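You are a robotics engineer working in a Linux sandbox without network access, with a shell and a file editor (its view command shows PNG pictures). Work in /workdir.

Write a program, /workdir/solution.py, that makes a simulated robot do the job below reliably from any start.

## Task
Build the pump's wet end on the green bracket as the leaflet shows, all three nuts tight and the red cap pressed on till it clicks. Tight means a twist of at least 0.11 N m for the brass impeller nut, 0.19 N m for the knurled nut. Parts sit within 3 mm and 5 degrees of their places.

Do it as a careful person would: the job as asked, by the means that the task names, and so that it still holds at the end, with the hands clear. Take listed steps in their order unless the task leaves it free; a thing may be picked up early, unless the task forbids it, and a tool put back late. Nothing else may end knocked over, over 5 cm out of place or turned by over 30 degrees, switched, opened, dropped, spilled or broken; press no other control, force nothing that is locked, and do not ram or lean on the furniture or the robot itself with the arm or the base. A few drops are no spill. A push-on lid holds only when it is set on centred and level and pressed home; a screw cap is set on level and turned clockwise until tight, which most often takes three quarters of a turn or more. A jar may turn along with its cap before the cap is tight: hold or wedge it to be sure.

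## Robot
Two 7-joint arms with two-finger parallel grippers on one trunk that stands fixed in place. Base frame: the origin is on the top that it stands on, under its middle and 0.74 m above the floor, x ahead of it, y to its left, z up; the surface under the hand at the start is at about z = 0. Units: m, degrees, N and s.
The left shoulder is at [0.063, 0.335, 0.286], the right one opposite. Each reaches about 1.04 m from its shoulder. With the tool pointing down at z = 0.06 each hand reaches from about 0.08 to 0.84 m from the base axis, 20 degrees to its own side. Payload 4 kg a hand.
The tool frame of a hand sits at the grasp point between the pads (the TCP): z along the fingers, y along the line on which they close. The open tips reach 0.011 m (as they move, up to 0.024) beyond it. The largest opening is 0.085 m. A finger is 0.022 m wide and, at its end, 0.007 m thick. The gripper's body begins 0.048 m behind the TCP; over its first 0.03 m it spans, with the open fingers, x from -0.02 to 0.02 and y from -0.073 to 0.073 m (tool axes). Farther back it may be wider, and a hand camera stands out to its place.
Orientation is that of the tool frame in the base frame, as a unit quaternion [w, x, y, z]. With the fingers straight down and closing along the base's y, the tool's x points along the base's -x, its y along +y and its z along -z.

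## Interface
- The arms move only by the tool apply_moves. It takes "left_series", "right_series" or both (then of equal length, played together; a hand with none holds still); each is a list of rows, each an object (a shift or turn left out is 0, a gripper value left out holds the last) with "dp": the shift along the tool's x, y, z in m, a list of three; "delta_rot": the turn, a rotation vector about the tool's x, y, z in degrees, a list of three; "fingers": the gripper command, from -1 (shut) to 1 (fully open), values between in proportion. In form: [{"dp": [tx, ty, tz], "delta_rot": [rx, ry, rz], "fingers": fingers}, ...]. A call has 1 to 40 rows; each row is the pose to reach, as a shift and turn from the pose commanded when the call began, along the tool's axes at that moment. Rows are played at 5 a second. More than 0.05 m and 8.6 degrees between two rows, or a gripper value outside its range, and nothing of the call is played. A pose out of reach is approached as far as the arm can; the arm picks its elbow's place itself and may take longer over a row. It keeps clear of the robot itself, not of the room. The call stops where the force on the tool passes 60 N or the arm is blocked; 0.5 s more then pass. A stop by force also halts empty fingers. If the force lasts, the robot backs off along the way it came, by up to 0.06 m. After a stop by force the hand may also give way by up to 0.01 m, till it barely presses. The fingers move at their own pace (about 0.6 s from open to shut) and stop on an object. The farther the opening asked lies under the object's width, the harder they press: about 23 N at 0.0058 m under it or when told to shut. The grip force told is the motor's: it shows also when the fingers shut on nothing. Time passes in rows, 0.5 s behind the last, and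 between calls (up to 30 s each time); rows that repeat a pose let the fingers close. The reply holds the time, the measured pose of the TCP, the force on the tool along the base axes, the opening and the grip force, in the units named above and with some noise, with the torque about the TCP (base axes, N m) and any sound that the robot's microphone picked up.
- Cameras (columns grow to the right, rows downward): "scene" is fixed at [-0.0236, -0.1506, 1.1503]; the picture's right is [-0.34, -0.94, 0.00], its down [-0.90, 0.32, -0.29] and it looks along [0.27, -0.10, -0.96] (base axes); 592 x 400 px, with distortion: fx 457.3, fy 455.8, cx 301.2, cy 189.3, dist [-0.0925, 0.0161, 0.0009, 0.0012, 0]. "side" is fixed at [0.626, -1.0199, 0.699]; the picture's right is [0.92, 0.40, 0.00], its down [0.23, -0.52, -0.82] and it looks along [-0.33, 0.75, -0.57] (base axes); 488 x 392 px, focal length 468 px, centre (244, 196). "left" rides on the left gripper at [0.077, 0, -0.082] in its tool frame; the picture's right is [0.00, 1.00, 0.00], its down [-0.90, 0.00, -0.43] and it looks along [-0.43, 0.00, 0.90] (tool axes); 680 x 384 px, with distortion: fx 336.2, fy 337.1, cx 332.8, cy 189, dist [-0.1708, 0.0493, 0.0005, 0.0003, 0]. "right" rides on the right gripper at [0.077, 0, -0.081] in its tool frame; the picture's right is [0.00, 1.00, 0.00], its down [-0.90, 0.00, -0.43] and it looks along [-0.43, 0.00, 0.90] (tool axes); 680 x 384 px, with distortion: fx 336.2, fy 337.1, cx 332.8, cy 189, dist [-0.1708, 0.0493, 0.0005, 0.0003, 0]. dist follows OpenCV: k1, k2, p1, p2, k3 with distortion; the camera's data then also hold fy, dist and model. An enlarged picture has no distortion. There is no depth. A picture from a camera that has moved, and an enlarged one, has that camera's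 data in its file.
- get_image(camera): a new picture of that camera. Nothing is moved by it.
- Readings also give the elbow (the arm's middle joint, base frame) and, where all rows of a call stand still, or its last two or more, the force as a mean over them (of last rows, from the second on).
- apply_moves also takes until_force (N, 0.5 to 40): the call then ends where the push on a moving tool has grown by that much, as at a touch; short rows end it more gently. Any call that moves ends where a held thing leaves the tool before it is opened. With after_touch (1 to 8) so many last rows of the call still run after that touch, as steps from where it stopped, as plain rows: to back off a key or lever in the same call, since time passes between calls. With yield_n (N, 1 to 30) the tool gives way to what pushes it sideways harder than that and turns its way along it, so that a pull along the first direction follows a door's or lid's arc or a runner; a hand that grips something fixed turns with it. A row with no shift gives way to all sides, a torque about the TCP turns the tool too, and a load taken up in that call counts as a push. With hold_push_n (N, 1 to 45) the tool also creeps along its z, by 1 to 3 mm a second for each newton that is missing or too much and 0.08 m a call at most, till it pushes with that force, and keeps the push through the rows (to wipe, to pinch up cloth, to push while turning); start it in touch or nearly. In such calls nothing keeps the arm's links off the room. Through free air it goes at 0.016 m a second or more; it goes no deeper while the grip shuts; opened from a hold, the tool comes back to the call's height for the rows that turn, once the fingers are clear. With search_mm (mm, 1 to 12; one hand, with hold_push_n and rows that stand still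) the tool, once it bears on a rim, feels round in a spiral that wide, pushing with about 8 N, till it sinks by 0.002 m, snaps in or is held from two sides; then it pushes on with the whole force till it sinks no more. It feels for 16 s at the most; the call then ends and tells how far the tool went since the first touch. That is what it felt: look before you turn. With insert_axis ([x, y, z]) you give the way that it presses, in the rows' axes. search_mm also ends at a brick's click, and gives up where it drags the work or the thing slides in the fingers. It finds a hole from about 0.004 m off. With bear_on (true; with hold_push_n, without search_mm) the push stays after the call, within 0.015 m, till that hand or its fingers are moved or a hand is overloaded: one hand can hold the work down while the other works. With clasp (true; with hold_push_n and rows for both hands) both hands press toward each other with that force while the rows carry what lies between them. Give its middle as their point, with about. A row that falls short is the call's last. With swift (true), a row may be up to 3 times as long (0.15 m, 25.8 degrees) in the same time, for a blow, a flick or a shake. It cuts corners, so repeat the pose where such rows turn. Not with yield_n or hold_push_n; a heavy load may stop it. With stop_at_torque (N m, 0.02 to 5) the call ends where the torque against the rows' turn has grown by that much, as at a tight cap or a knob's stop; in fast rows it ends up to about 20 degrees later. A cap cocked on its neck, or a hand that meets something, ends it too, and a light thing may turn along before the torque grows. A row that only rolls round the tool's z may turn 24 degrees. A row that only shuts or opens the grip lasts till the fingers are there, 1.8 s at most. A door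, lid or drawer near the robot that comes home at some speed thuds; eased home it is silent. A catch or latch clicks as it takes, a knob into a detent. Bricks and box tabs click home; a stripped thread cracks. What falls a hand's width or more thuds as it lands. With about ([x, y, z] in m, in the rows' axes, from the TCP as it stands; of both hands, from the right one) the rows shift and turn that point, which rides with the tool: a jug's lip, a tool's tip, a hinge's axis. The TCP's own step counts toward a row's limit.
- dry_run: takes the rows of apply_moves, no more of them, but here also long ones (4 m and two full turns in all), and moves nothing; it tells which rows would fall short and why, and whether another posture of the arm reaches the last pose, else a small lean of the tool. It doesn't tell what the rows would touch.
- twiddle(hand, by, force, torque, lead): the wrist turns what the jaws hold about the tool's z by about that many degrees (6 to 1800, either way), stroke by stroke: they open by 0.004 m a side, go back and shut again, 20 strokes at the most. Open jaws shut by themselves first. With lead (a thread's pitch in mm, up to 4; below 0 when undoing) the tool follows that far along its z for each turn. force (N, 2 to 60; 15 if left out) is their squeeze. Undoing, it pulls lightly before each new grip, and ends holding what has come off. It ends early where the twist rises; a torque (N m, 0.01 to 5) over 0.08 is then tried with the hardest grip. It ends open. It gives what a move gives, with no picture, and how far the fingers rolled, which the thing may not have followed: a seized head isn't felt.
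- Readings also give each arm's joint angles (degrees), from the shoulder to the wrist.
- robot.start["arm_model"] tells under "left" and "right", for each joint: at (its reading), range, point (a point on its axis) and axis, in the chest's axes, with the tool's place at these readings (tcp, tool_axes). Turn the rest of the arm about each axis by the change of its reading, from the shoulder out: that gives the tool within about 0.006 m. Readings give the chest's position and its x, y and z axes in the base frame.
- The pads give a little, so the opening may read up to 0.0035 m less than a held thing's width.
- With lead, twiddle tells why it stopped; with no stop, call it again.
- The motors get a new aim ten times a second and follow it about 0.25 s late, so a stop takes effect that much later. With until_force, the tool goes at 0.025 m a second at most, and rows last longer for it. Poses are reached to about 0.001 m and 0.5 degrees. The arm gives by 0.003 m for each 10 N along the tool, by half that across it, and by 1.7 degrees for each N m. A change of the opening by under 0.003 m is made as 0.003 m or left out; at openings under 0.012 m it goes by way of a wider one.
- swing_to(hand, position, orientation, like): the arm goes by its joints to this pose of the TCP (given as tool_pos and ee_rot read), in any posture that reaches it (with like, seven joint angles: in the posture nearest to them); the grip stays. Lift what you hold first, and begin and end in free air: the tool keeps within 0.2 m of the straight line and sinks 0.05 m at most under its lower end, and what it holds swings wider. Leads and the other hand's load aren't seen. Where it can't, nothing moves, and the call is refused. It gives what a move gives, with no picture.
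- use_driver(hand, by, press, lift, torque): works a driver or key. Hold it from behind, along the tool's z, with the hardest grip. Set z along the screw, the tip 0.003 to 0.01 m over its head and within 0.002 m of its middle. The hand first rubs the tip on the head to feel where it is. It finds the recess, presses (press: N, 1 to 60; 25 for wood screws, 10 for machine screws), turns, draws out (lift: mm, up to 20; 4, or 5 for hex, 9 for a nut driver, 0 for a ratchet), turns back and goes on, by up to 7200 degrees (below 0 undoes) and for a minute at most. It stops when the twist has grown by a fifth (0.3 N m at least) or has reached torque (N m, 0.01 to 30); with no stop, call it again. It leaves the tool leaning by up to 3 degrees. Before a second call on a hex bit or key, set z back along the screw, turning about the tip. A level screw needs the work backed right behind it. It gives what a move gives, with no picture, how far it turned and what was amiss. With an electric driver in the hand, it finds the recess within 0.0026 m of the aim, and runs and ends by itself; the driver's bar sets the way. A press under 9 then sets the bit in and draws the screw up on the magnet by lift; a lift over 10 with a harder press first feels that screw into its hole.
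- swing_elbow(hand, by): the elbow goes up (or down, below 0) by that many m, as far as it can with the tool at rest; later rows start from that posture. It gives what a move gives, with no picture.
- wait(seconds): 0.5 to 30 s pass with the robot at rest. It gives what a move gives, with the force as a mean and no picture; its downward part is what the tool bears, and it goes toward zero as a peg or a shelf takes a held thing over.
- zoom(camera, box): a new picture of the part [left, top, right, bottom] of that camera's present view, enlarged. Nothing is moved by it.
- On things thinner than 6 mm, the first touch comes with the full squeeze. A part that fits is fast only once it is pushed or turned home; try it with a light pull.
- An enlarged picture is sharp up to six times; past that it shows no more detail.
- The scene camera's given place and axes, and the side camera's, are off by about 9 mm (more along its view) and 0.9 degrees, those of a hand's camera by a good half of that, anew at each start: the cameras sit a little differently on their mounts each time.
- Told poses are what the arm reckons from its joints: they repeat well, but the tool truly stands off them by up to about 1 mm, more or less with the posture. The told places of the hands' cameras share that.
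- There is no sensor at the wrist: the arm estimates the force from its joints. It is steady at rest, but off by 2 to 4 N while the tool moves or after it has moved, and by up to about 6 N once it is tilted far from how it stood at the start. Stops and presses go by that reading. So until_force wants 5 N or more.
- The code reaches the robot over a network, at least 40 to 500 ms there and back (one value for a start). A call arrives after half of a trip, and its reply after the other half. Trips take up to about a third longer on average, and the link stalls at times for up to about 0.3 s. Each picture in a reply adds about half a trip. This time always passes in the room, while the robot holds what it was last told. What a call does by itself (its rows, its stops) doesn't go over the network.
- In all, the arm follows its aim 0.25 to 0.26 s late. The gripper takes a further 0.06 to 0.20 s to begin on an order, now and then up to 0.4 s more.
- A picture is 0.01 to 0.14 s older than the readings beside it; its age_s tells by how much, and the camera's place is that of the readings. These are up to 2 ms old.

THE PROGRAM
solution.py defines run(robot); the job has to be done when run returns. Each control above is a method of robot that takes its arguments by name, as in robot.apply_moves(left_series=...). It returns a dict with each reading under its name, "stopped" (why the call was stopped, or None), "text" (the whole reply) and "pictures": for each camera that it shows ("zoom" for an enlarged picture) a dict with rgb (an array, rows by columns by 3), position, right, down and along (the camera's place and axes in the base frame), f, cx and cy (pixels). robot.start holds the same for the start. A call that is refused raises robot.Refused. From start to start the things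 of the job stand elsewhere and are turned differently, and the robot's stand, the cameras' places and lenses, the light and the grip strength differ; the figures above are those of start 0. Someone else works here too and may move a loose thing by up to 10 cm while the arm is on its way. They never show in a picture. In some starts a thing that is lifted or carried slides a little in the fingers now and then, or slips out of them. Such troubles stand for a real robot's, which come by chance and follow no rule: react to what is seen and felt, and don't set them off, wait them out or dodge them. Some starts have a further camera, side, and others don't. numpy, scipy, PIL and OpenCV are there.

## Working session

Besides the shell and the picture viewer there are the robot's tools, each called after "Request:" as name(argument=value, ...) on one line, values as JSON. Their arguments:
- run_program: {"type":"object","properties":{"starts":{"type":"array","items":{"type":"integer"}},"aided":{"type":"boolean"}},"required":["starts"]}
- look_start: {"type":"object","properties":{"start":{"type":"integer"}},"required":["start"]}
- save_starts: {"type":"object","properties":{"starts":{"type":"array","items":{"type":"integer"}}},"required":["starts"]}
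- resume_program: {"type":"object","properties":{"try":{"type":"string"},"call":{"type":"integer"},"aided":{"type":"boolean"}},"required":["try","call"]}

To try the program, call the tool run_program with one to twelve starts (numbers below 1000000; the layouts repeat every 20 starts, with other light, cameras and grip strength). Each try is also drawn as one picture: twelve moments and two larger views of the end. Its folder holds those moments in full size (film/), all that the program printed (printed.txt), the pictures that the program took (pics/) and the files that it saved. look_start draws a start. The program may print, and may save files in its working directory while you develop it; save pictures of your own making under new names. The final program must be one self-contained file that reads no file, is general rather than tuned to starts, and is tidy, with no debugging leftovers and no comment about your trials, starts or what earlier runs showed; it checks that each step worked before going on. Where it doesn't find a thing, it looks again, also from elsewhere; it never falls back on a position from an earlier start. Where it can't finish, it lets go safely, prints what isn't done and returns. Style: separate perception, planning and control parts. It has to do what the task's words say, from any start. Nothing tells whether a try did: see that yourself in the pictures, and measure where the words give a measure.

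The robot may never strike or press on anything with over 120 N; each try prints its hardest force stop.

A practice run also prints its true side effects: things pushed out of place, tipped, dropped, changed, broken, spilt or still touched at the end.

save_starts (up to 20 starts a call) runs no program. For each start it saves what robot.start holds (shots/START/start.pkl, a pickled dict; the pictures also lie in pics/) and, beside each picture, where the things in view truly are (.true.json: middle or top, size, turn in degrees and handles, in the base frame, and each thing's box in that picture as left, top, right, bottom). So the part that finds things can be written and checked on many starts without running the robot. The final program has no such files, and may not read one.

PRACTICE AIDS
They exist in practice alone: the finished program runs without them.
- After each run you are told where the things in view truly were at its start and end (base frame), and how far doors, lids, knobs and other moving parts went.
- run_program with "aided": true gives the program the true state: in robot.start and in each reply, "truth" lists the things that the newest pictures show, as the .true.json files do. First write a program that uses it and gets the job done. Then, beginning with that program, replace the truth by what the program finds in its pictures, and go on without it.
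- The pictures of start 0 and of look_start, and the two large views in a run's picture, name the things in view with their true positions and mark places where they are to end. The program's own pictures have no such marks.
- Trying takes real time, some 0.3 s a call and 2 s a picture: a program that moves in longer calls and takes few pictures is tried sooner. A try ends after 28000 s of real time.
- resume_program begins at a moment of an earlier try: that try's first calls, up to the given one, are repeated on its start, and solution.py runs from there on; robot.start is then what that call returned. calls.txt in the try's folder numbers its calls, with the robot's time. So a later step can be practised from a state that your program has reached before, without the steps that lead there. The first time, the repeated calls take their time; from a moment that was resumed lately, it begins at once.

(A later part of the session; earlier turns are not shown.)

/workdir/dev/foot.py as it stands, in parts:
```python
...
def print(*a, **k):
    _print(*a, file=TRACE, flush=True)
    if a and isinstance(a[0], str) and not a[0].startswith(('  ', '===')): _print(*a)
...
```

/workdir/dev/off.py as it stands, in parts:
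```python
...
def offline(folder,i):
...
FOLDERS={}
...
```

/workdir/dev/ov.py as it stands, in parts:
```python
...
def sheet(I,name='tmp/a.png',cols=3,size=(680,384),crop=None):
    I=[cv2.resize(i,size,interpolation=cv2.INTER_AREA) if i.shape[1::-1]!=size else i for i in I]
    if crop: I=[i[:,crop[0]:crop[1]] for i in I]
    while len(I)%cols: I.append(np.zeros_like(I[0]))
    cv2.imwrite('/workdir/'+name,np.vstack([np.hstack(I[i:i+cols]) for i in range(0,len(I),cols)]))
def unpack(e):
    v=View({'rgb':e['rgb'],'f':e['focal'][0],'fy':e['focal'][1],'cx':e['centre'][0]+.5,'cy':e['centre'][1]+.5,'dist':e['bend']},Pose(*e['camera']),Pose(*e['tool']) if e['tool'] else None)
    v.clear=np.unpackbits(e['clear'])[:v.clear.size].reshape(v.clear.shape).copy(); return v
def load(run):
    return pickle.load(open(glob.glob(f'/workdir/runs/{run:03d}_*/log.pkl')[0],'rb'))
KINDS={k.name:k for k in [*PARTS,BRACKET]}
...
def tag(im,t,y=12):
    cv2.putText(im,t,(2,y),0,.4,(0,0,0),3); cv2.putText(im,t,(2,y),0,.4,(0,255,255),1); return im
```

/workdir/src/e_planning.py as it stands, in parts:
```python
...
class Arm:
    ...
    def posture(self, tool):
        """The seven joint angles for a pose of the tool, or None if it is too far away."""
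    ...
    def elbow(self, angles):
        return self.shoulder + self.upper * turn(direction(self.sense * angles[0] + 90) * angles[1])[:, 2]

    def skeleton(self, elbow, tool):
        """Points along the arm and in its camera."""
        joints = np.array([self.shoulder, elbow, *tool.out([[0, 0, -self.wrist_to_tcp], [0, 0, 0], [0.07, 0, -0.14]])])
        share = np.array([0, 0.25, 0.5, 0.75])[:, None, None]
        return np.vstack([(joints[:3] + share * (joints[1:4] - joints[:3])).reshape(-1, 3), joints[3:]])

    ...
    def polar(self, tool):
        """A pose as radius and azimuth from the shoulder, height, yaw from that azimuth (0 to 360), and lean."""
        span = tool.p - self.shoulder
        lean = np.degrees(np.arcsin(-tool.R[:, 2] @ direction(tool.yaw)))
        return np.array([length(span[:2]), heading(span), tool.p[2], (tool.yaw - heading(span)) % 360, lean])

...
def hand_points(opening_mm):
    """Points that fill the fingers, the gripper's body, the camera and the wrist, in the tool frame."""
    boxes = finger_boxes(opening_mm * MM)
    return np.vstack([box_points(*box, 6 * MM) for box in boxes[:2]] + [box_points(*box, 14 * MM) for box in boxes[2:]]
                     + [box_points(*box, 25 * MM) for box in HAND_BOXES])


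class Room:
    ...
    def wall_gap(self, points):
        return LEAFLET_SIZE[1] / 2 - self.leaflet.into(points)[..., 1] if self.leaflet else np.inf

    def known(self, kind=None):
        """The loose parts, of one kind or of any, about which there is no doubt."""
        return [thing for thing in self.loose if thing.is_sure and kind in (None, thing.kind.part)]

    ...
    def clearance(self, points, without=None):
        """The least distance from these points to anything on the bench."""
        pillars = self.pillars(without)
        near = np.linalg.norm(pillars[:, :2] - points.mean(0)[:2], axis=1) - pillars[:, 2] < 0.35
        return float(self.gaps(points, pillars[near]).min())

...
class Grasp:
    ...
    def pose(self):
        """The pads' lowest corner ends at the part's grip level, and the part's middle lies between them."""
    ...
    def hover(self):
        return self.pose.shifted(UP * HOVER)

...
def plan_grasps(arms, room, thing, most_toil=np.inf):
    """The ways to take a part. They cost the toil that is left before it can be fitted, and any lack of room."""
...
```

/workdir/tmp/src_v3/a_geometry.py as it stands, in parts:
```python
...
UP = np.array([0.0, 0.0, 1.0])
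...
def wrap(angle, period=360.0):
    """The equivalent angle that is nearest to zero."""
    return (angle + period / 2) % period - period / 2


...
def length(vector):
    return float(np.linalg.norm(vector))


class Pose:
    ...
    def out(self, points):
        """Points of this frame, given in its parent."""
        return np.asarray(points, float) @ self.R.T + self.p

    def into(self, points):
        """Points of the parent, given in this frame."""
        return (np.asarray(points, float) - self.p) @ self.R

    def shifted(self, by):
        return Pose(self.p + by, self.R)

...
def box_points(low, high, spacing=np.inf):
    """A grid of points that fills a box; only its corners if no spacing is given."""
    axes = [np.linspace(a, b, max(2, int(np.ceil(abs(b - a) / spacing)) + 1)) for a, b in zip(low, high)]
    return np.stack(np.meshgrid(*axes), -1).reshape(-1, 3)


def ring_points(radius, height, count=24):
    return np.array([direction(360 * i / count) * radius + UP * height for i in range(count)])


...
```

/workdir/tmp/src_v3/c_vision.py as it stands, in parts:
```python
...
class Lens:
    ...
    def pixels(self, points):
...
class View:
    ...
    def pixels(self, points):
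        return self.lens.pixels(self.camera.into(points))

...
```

View /workdir/tmp/a.png

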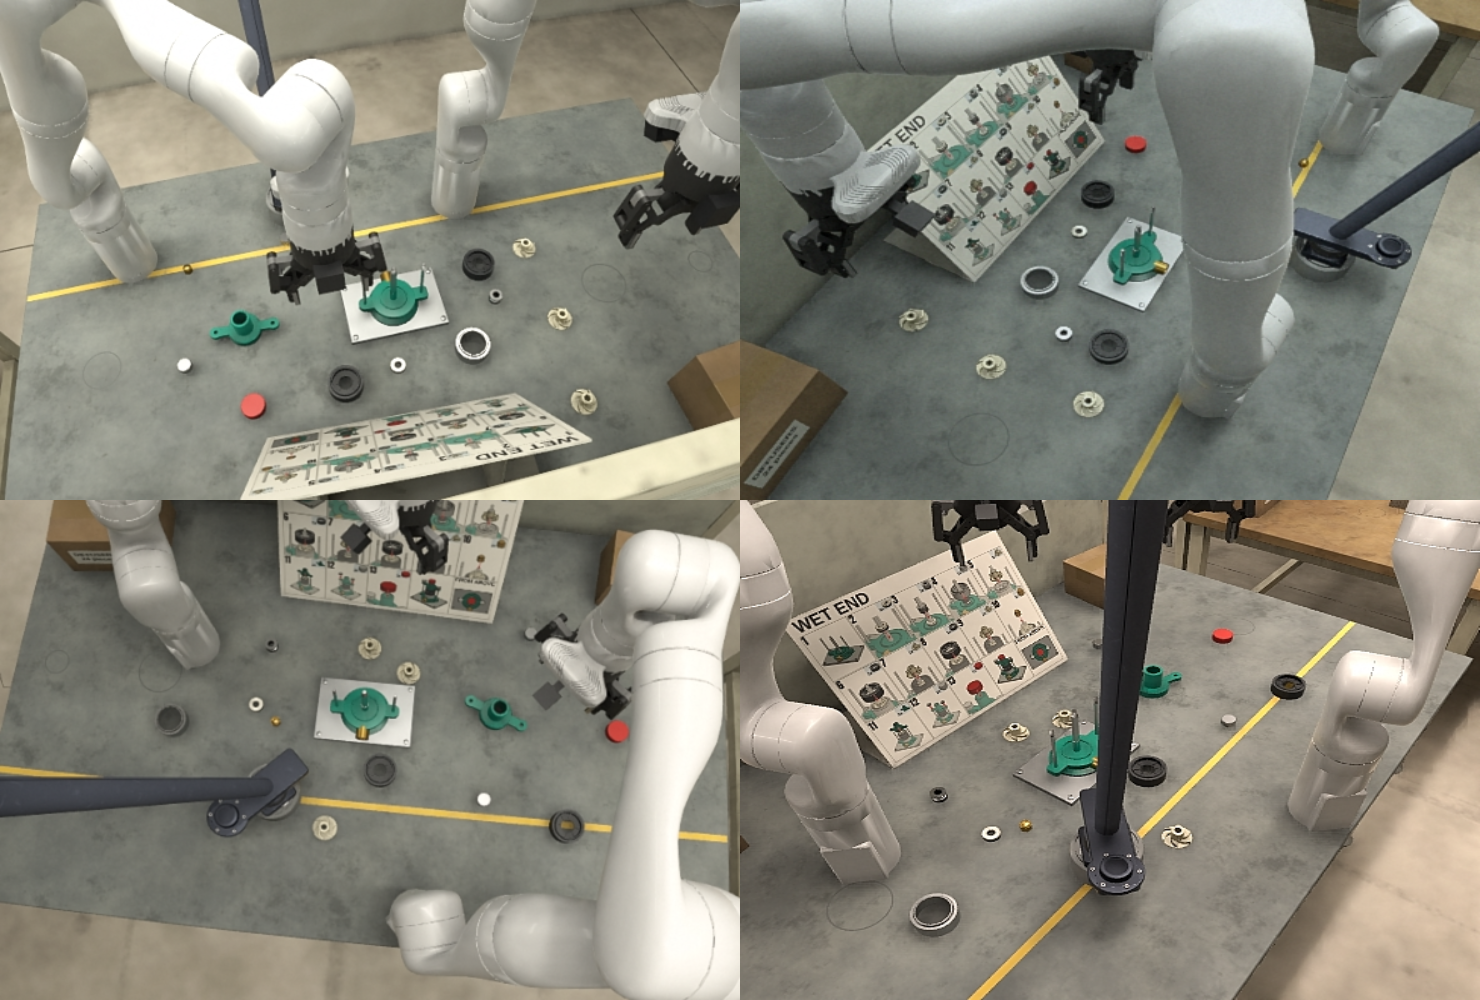

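```bash
cd /workdir && cat dev/ov.py; cat > tmp/s1.py <<'E'
exec(open('/workdir/dev/ov.py').read())
I=[]
for f in ('017_start41','026_start51','027_start54','026_start50'):
    L=pickle.load(open(f'/workdir/runs/{f}/log.pkl','rb')); c=[]
    for i,e in enumerate(L):
        v=unpack(e); px=v.pixels(np.array([[0.05,0,0.1],[0,0,0.0]]))
        h,w=v.rgb.shape[:2]
        if v.camera.into(np.array([0.05,0,.1]))[2]>0 and ((px>30)&(px<[w-30,h-30])).all(): c.append((i,e['tag'],(v.camera.p*1e3).round().tolist()))
    print(f,c[:12])
E
python tmp/s1.py
```

```text
import glob,pickle,sys
src='\n\n'.join(open(f).read() for f in sorted(glob.glob('/workdir/src/[a-z]_*.py')))
exec(compile(src,'solution','exec'))
np.set_printoptions(legacy='1.25',suppress=True,precision=2,linewidth=170)
def overlay(view,shape,pose,im=None,col=(0,0,255),mask=True):
    if im is None:
        im=view.rgb[:,:,::-1].copy()
        if mask:
            cs,_=cv2.findContours(1-view.clear,cv2.RETR_LIST,cv2.CHAIN_APPROX_SIMPLE); cv2.drawContours(im,cs,-1,(255,128,0),1)
    if shape is not None:
        _,px,n=view.edges(shape,pose)
        for p in px: cv2.circle(im,(int(p[0]*16),int(p[1]*16)),14,col,-1,cv2.LINE_AA,4)
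    return im
def sheet(I,name='tmp/a.png',cols=3,size=(680,384),crop=None):
    I=[cv2.resize(i,size,interpolation=cv2.INTER_AREA) if i.shape[1::-1]!=size else i for i in I]
    if crop: I=[i[:,crop[0]:crop[1]] for i in I]
    while len(I)%cols: I.append(np.zeros_like(I[0]))
    cv2.imwrite('/workdir/'+name,np.vstack([np.hstack(I[i:i+cols]) for i in range(0,len(I),cols)]))
def unpack(e):
    v=View({'rgb':e['rgb'],'f':e['focal'][0],'fy':e['focal'][1],'cx':e['centre'][0]+.5,'cy':e['centre'][1]+.5,'dist':e['bend']},Pose(*e['camera']),Pose(*e['tool']) if e['tool'] else None)
    v.clear=np.unpackbits(e['clear'])[:v.clear.size].reshape(v.clear.shape).copy(); return v
def load(run):
    return pickle.load(open(glob.glob(f'/workdir/runs/{run:03d}_*/log.pkl')[0],'rb'))
KINDS={k.name:k for k in [*PARTS,BRACKET]}
def label(im,t):
    im=im.copy(); cv2.putText(im,t,(125,16),0,.5,(0,0,0),3); cv2.putText(im,t,(125,16),0,.5,(0,255,255),1); return im
def loadall(run):
    out=[]
    for f in sorted(glob.glob(f'/workdir/runs/{run:03d}_*/log.pkl')):
        for e in pickle.load(open(f,'rb')): e['start']=int(f.split('start')[1].split('/')[0]); out.append(e)
    return out
def crop(v,pose,kind,size=150,im=None):
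    px=v.pixels(pose.out(kind.hull)); c=(px.min(0)+px.max(0))/2; h=(px.max(0)-px.min(0)).max()*.65
    M=np.array([[2*h/size,0,c[0]-h],[0,2*h/size,c[1]-h]])
    return cv2.warpAffine(v.rgb[:,:,::-1].copy() if im is None else im,M,(size,size),flags=cv2.INTER_LINEAR|cv2.WARP_INVERSE_MAP)
def tag(im,t,y=12):
    cv2.putText(im,t,(2,y),0,.4,(0,0,0),3); cv2.putText(im,t,(2,y),0,.4,(0,255,255),1); return im
017_start41 [(5, 'fb', [-59.0, 54.0, 1111.0]), (8, 'fb', [-329.0, -509.0, 670.0]), (10, 'leaf', [-59.0, 54.0, 1111.0]), (11, 'leaf', [-329.0, -509.0, 670.0]), (14, 'cal', [279.0, 142.0, 351.0]), (17, 'cal', [431.0, 22.0, 267.0]), (23, 'scan', [413.0, 173.0, 487.0]), (39, 'scan', [321.0, 65.0, 508.0]), (43, 'rec', [321.0, 65.0, 508.0]), (117, 'scan', [360.0, 88.0, 367.0]), (119, 'rec', [360.0, 88.0, 367.0]), (130, 'scan', [361.0, 87.0, 367.0])]
026_start51 [(3, 'fb', [358.0, 38.0, 1146.0]), (6, 'fb', [522.0, -823.0, 679.0]), (10, 'leaf', [358.0, 38.0, 1146.0]), (11, 'leaf', [522.0, -823.0, 679.0]), (14, 'cal', [236.0, -29.0, 350.0]), (17, 'cal', [318.0, -175.0, 267.0]), (20, 'scan', [148.0, -151.0, 506.0]), (40, 'scan', [265.0, 39.0, 525.0]), (43, 'scan', [293.0, 26.0, 506.0]), (45, 'scan', [293.0, 26.0, 506.0]), (49, 'scan', [133.0, -26.0, 526.0]), (53, 'rec', [133.0, -26.0, 526.0])]
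027_start54 [(4, 'fb', [-86.0, -136.0, 1113.0]), (5, 'fb', [-86.0, -136.0, 1113.0]), (6, 'fb', [659.0, -532.0, 820.0]), (10, 'leaf', [-86.0, -136.0, 1113.0]), (11, 'leaf', [659.0, -532.0, 820.0]), (14, 'cal', [284.0, 41.0, 350.0]), (17, 'cal', [399.0, -114.0, 266.0]), (22, 'scan', [429.0, 20.0, 493.0]), (37, 'cal', [282.0, 70.0, 350.0]), (50, 'scan', [357.0, 239.0, 411.0]), (61, 'held', [394.0, 48.0, 238.0]), (91, 'refit', [308.0, -17.0, 260.0])]
026_start50 [(2, 'leaf', [411.0, -252.0, 1124.0]), (3, 'leaf', [1227.0, -800.0, 894.0]), (12, 'scan', [312.0, -205.0, 510.0]), (44, 'scan', [441.0, -121.0, 390.0]), (48, 'rec', [441.0, -121.0, 390.0]), (84, 'scan', [366.0, 17.0, 397.0]), (88, 'rec', [366.0, 17.0, 397.0]), (90, 'rec', [366.0, 17.0, 397.0]), (112, 'scan', [364.0, 17.0, 396.0]), (115, 'rec', [363.0, 17.0, 397.0]), (130, 'scan', [365.0, 16.0, 396.0]), (133, 'rec', [365.0, 16.0, 396.0])]
```

```bash
cd /workdir && cat > tmp/s1.py <<'E'
exec(open('/workdir/dev/ov.py').read())
I=[]
def box(im,v,lo,hi,col):
    P=box_points(lo,hi)
    for a,b in combinations(P,2):
        if (np.abs(a-b)>1e-9).sum()==1:
            q=v.pixels(np.linspace(a,b,8)); cv2.polylines(im,[np.int32(q)],False,col,1,cv2.LINE_AA)
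for f,ids in (('017_start41',(17,43,119)),('026_start51',(17,20,53)),('027_start54',(17,14,61))):
    L=pickle.load(open(f'/workdir/runs/{f}/log.pkl','rb'))
    for i in ids:
        v=unpack(L[i]); im=cv2.convertScaleAbs(v.rgb[:,:,::-1],alpha=1.5)
        box(im,v,(-.1,-.025,.09),(.072,.025,.105),(0,0,255))
        for r,z in ((.045,0),(.045,.025)): cv2.polylines(im,[np.int32(v.pixels(ring_points(r,z)))],True,(0,255,0),1,cv2.LINE_AA)
        c=v.pixels(np.array([[0.02,0,.06]]))[0]; h=v.lens.focal[0]*.13/length(v.camera.p-[.02,0,.06])
        im=cv2.warpAffine(im,np.array([[2*h/420,0,c[0]-h],[0,2*h/420,c[1]-h]]),(420,420),flags=cv2.INTER_CUBIC|cv2.WARP_INVERSE_MAP)
        I.append(tag(im,f'{f} {i}'))
sheet(I,cols=3,size=(420,420))
E
python tmp/s1.py
```

```text
(no output)
```

View /workdir/tmp/a.png

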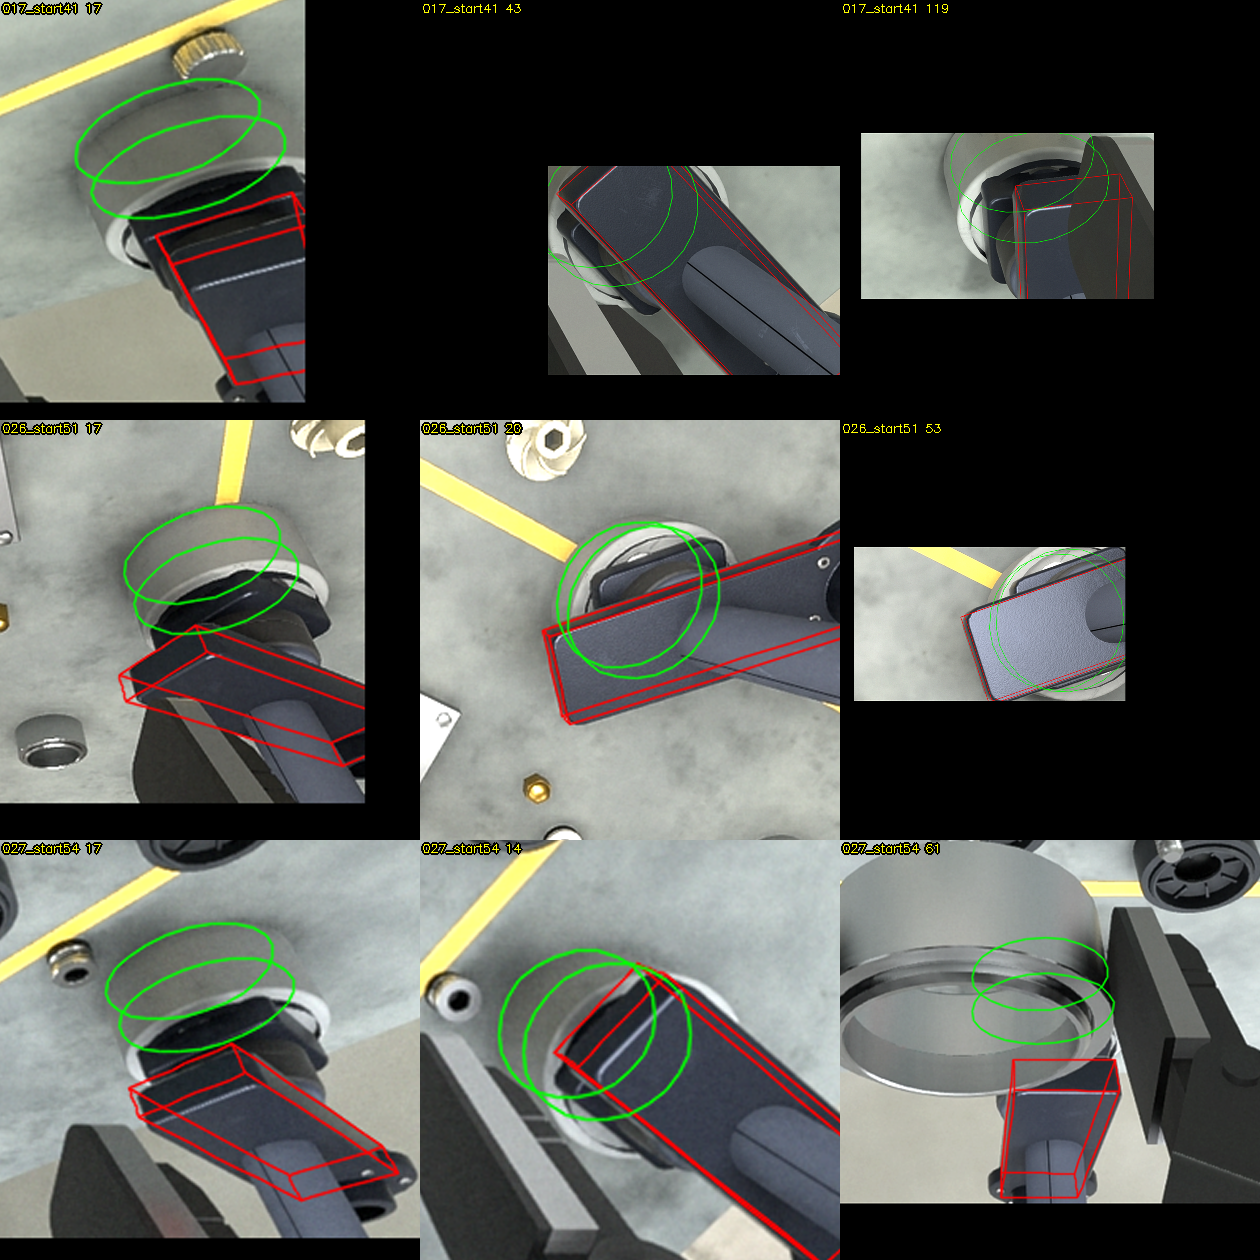

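```bash
cd /workdir && cp -r src tmp/src_v4 && sed -i 's/box(im,v,(-.1,-.025,.09),(.072,.025,.105),(0,0,255))/box(im,v,(-.13,-.025,.095),(.066,.025,.115),(0,0,255)); box(im,v,(-.034,-.034,.055),(.034,.034,.066),(0,255,255))/; s/(.045,.025))/(.046,.052))/' tmp/s1.py && sed -i "s/(17,43,119)/(17,)/; s/(17,20,53)/(17,20,40)/; s/(17,14,61)/(17,14)/" tmp/s1.py && python tmp/s1.py
cat > tmp/o6.py <<'E'
exec(open('/workdir/dev/off.py').read()); import time
def parts(arm,tool):
    angles=arm.posture(tool)
    if angles is None: return 'far'
    low, high = arm.limits[:, 0] + [5, 5, 0, 20, 85, 125, 15], arm.limits[:, 1] - [5, 5, 0, 3, 85, 5, 15]
    j=np.minimum(angles-low,high-angles); e=arm.elbow(angles)
    return f'j{j.argmin()}={j.min():.0f} wall={arm.wall_gap(e)*1e3:.0f} nb={cdist(arm.skeleton(e,tool),arm.neighbour).min()*1e3:.0f}'
for n,name in ((11,'seal chamber'),(17,'inlet cover'),(11,'impeller')):
    job=offline(FOLDERS[n],0); room=job.room; arms=job.crew.arms
    print(n,[ (s,a.polar(a.parking).round(2)) for s,a in arms.items()], arms['left'].limits.tolist())
    t=min(room.known(KINDS[name]),key=lambda t:t.pose.p[0]); G=sorted(plan_grasps(arms,room,t),key=lambda g:g.cost); print(t.pose.p,len(G))
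    for g in G[:40:5]:
        a=arms[g.side]; print('  ',g.side,g.lean,round(wrap(g.yaw)),round(g.cost),a.polar(g.hover).round(2),parts(a,g.hover),'| up .1',parts(a,g.hover.shifted(UP*.1)),'| up .25',parts(a,g.hover.shifted(UP*.25)),[round(room.clearance(g.hover.shifted(UP*z).out(hand_points(85)))*1e3) for z in (0,.05,.1,.2,.3)])
E
python tmp/o6.py
```

```text
11 [('left', array([  0.3, -20. ,   0.5, 180. ,  -0. ])), ('right', array([   0.3, -100. ,    0.5,  180. ,   -0. ]))] [[-175.0, 175.0], [-126.0, 126.0], [-175.0, 175.0], [2.0, 145.0], [-175.0, 175.0], [-117.0, 117.0], [-175.0, 175.0]]
[-0.07  0.23 -0.  ] 37
   left -20 30 14 [   0.17 -142.55    0.08  172.55  -20.  ] j3=6 wall=487 nb=552 | up .1 j3=14 wall=379 nb=551 | up .25 j5=17 wall=293 nb=553 [42, 79, 79, 79, 79]
   left -20 75 38 [   0.17 -138.58    0.08  213.58  -20.  ] j3=4 wall=479 nb=472 | up .1 j3=12 wall=367 nb=464 | up .25 j5=18 wall=280 nb=468 [17, 17, 23, 29, 37]
   left -30 0 86 [   0.16 -142.31    0.08  142.31  -30.  ] j3=8 wall=506 nb=601 | up .1 j0=9 wall=407 nb=585 | up .25 j0=9 wall=318 nb=578 [42, 62, 62, 62, 62]
   right -20 -15 91 [  0.58 103.96   0.08 241.04 -20.  ] j5=34 wall=637 nb=216 | up .1 j5=22 wall=645 nb=190 | up .25 j5=-6 wall=643 nb=176 [42, 58, 58, 58, 60]
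   right -30 -15 93 [  0.58 102.77   0.08 242.23 -30.  ] j5=25 wall=646 nb=227 | up .1 j5=14 wall=652 nb=190 | up .25 j5=-16 wall=647 nb=167 [42, 52, 52, 52, 53]
   right -30 45 98 [  0.57 102.76   0.08 302.24 -30.  ] j5=34 wall=685 nb=241 | up .1 j5=45 wall=697 nb=191 | up .25 j5=39 wall=709 nb=168 [34, 34, 34, 34, 34]
   right -30 -45 106 [  0.58 102.68   0.08 212.32 -30.  ] j3=5 wall=602 nb=198 | up .1 j5=-11 wall=603 nb=172 | up .25 far [28, 28, 28, 28, 41]
   left -30 60 182 [   0.16 -141.49    0.08  201.49  -30.  ] j3=11 wall=525 nb=474 | up .1 j3=17 wall=423 nb=475 | up .25 j5=12 wall=330 nb=474 [1, 1, 1, 1, 21]
17 [('left', array([  0.3, 110. ,   0.5, 180. ,  -0. ])), ('right', array([  0.3,  20. ,   0.5, 180. ,  -0. ]))] [[-175.0, 175.0], [-126.0, 126.0], [-175.0, 175.0], [2.0, 145.0], [-175.0, 175.0], [-117.0, 117.0], [-175.0, 175.0]]
[-0.07 -0.15 -0.  ] 90
   left 0 -31 30 [   0.5  -105.45    0.11   74.83   -0.  ] j5=42 wall=638 nb=225 | up .1 j5=47 wall=659 nb=223 | up .25 j5=22 wall=674 nb=224 [25, 25, 25, 25, 25]
   left 0 14 39 [   0.5  -105.45    0.11  119.83   -0.  ] j5=42 wall=638 nb=225 | up .1 j5=47 wall=659 nb=223 | up .25 j5=22 wall=674 nb=224 [38, 48, 48, 48, 54]
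   left 0 -166 46 [   0.5  -105.45    0.11  299.83   -0.  ] j6=40 wall=638 nb=211 | up .1 j6=40 wall=659 nb=212 | up .25 j5=22 wall=674 nb=207 [38, 48, 48, 48, 54]
   right -20 -16 92 [  0.22 126.77   0.11 217.61 -20.  ] j3=14 wall=461 nb=502 | up .1 j3=22 wall=373 nb=499 | up .25 j5=14 wall=306 nb=500 [32, 40, 40, 40, 40]
   right -30 -16 96 [  0.23 127.18   0.11 217.2  -30.  ] j3=21 wall=507 nb=507 | up .1 j0=28 wall=427 nb=500 | up .25 j5=8 wall=357 nb=500 [30, 36, 36, 36, 36]
   right -30 -1 99 [  0.23 127.39   0.11 232.   -30.  ] j3=18 wall=494 nb=523 | up .1 j0=22 wall=410 nb=505 | up .25 j5=10 wall=338 nb=501 [38, 49, 49, 49, 49]
   left -30 14 102 [   0.5  -105.88    0.11  120.27  -30.  ] j5=32 wall=674 nb=266 | up .1 j5=20 wall=683 nb=238 | up .25 j5=-3 wall=687 nb=228 [41, 54, 54, 54, 55]
   right -20 14 103 [  0.22 126.91   0.11 247.47 -20.  ] j3=8 wall=439 nb=523 | up .1 j3=17 wall=342 nb=505 | up .25 j5=18 wall=273 nb=501 [39, 51, 51, 51, 54]
11 [('left', array([  0.3, -20. ,   0.5, 180. ,  -0. ])), ('right', array([   0.3, -100. ,    0.5,  180. ,   -0. ]))] [[-175.0, 175.0], [-126.0, 126.0], [-175.0, 175.0], [2.0, 145.0], [-175.0, 175.0], [-117.0, 117.0], [-175.0, 175.0]]
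[ 0.03 -0.11 -0.  ] 0
```

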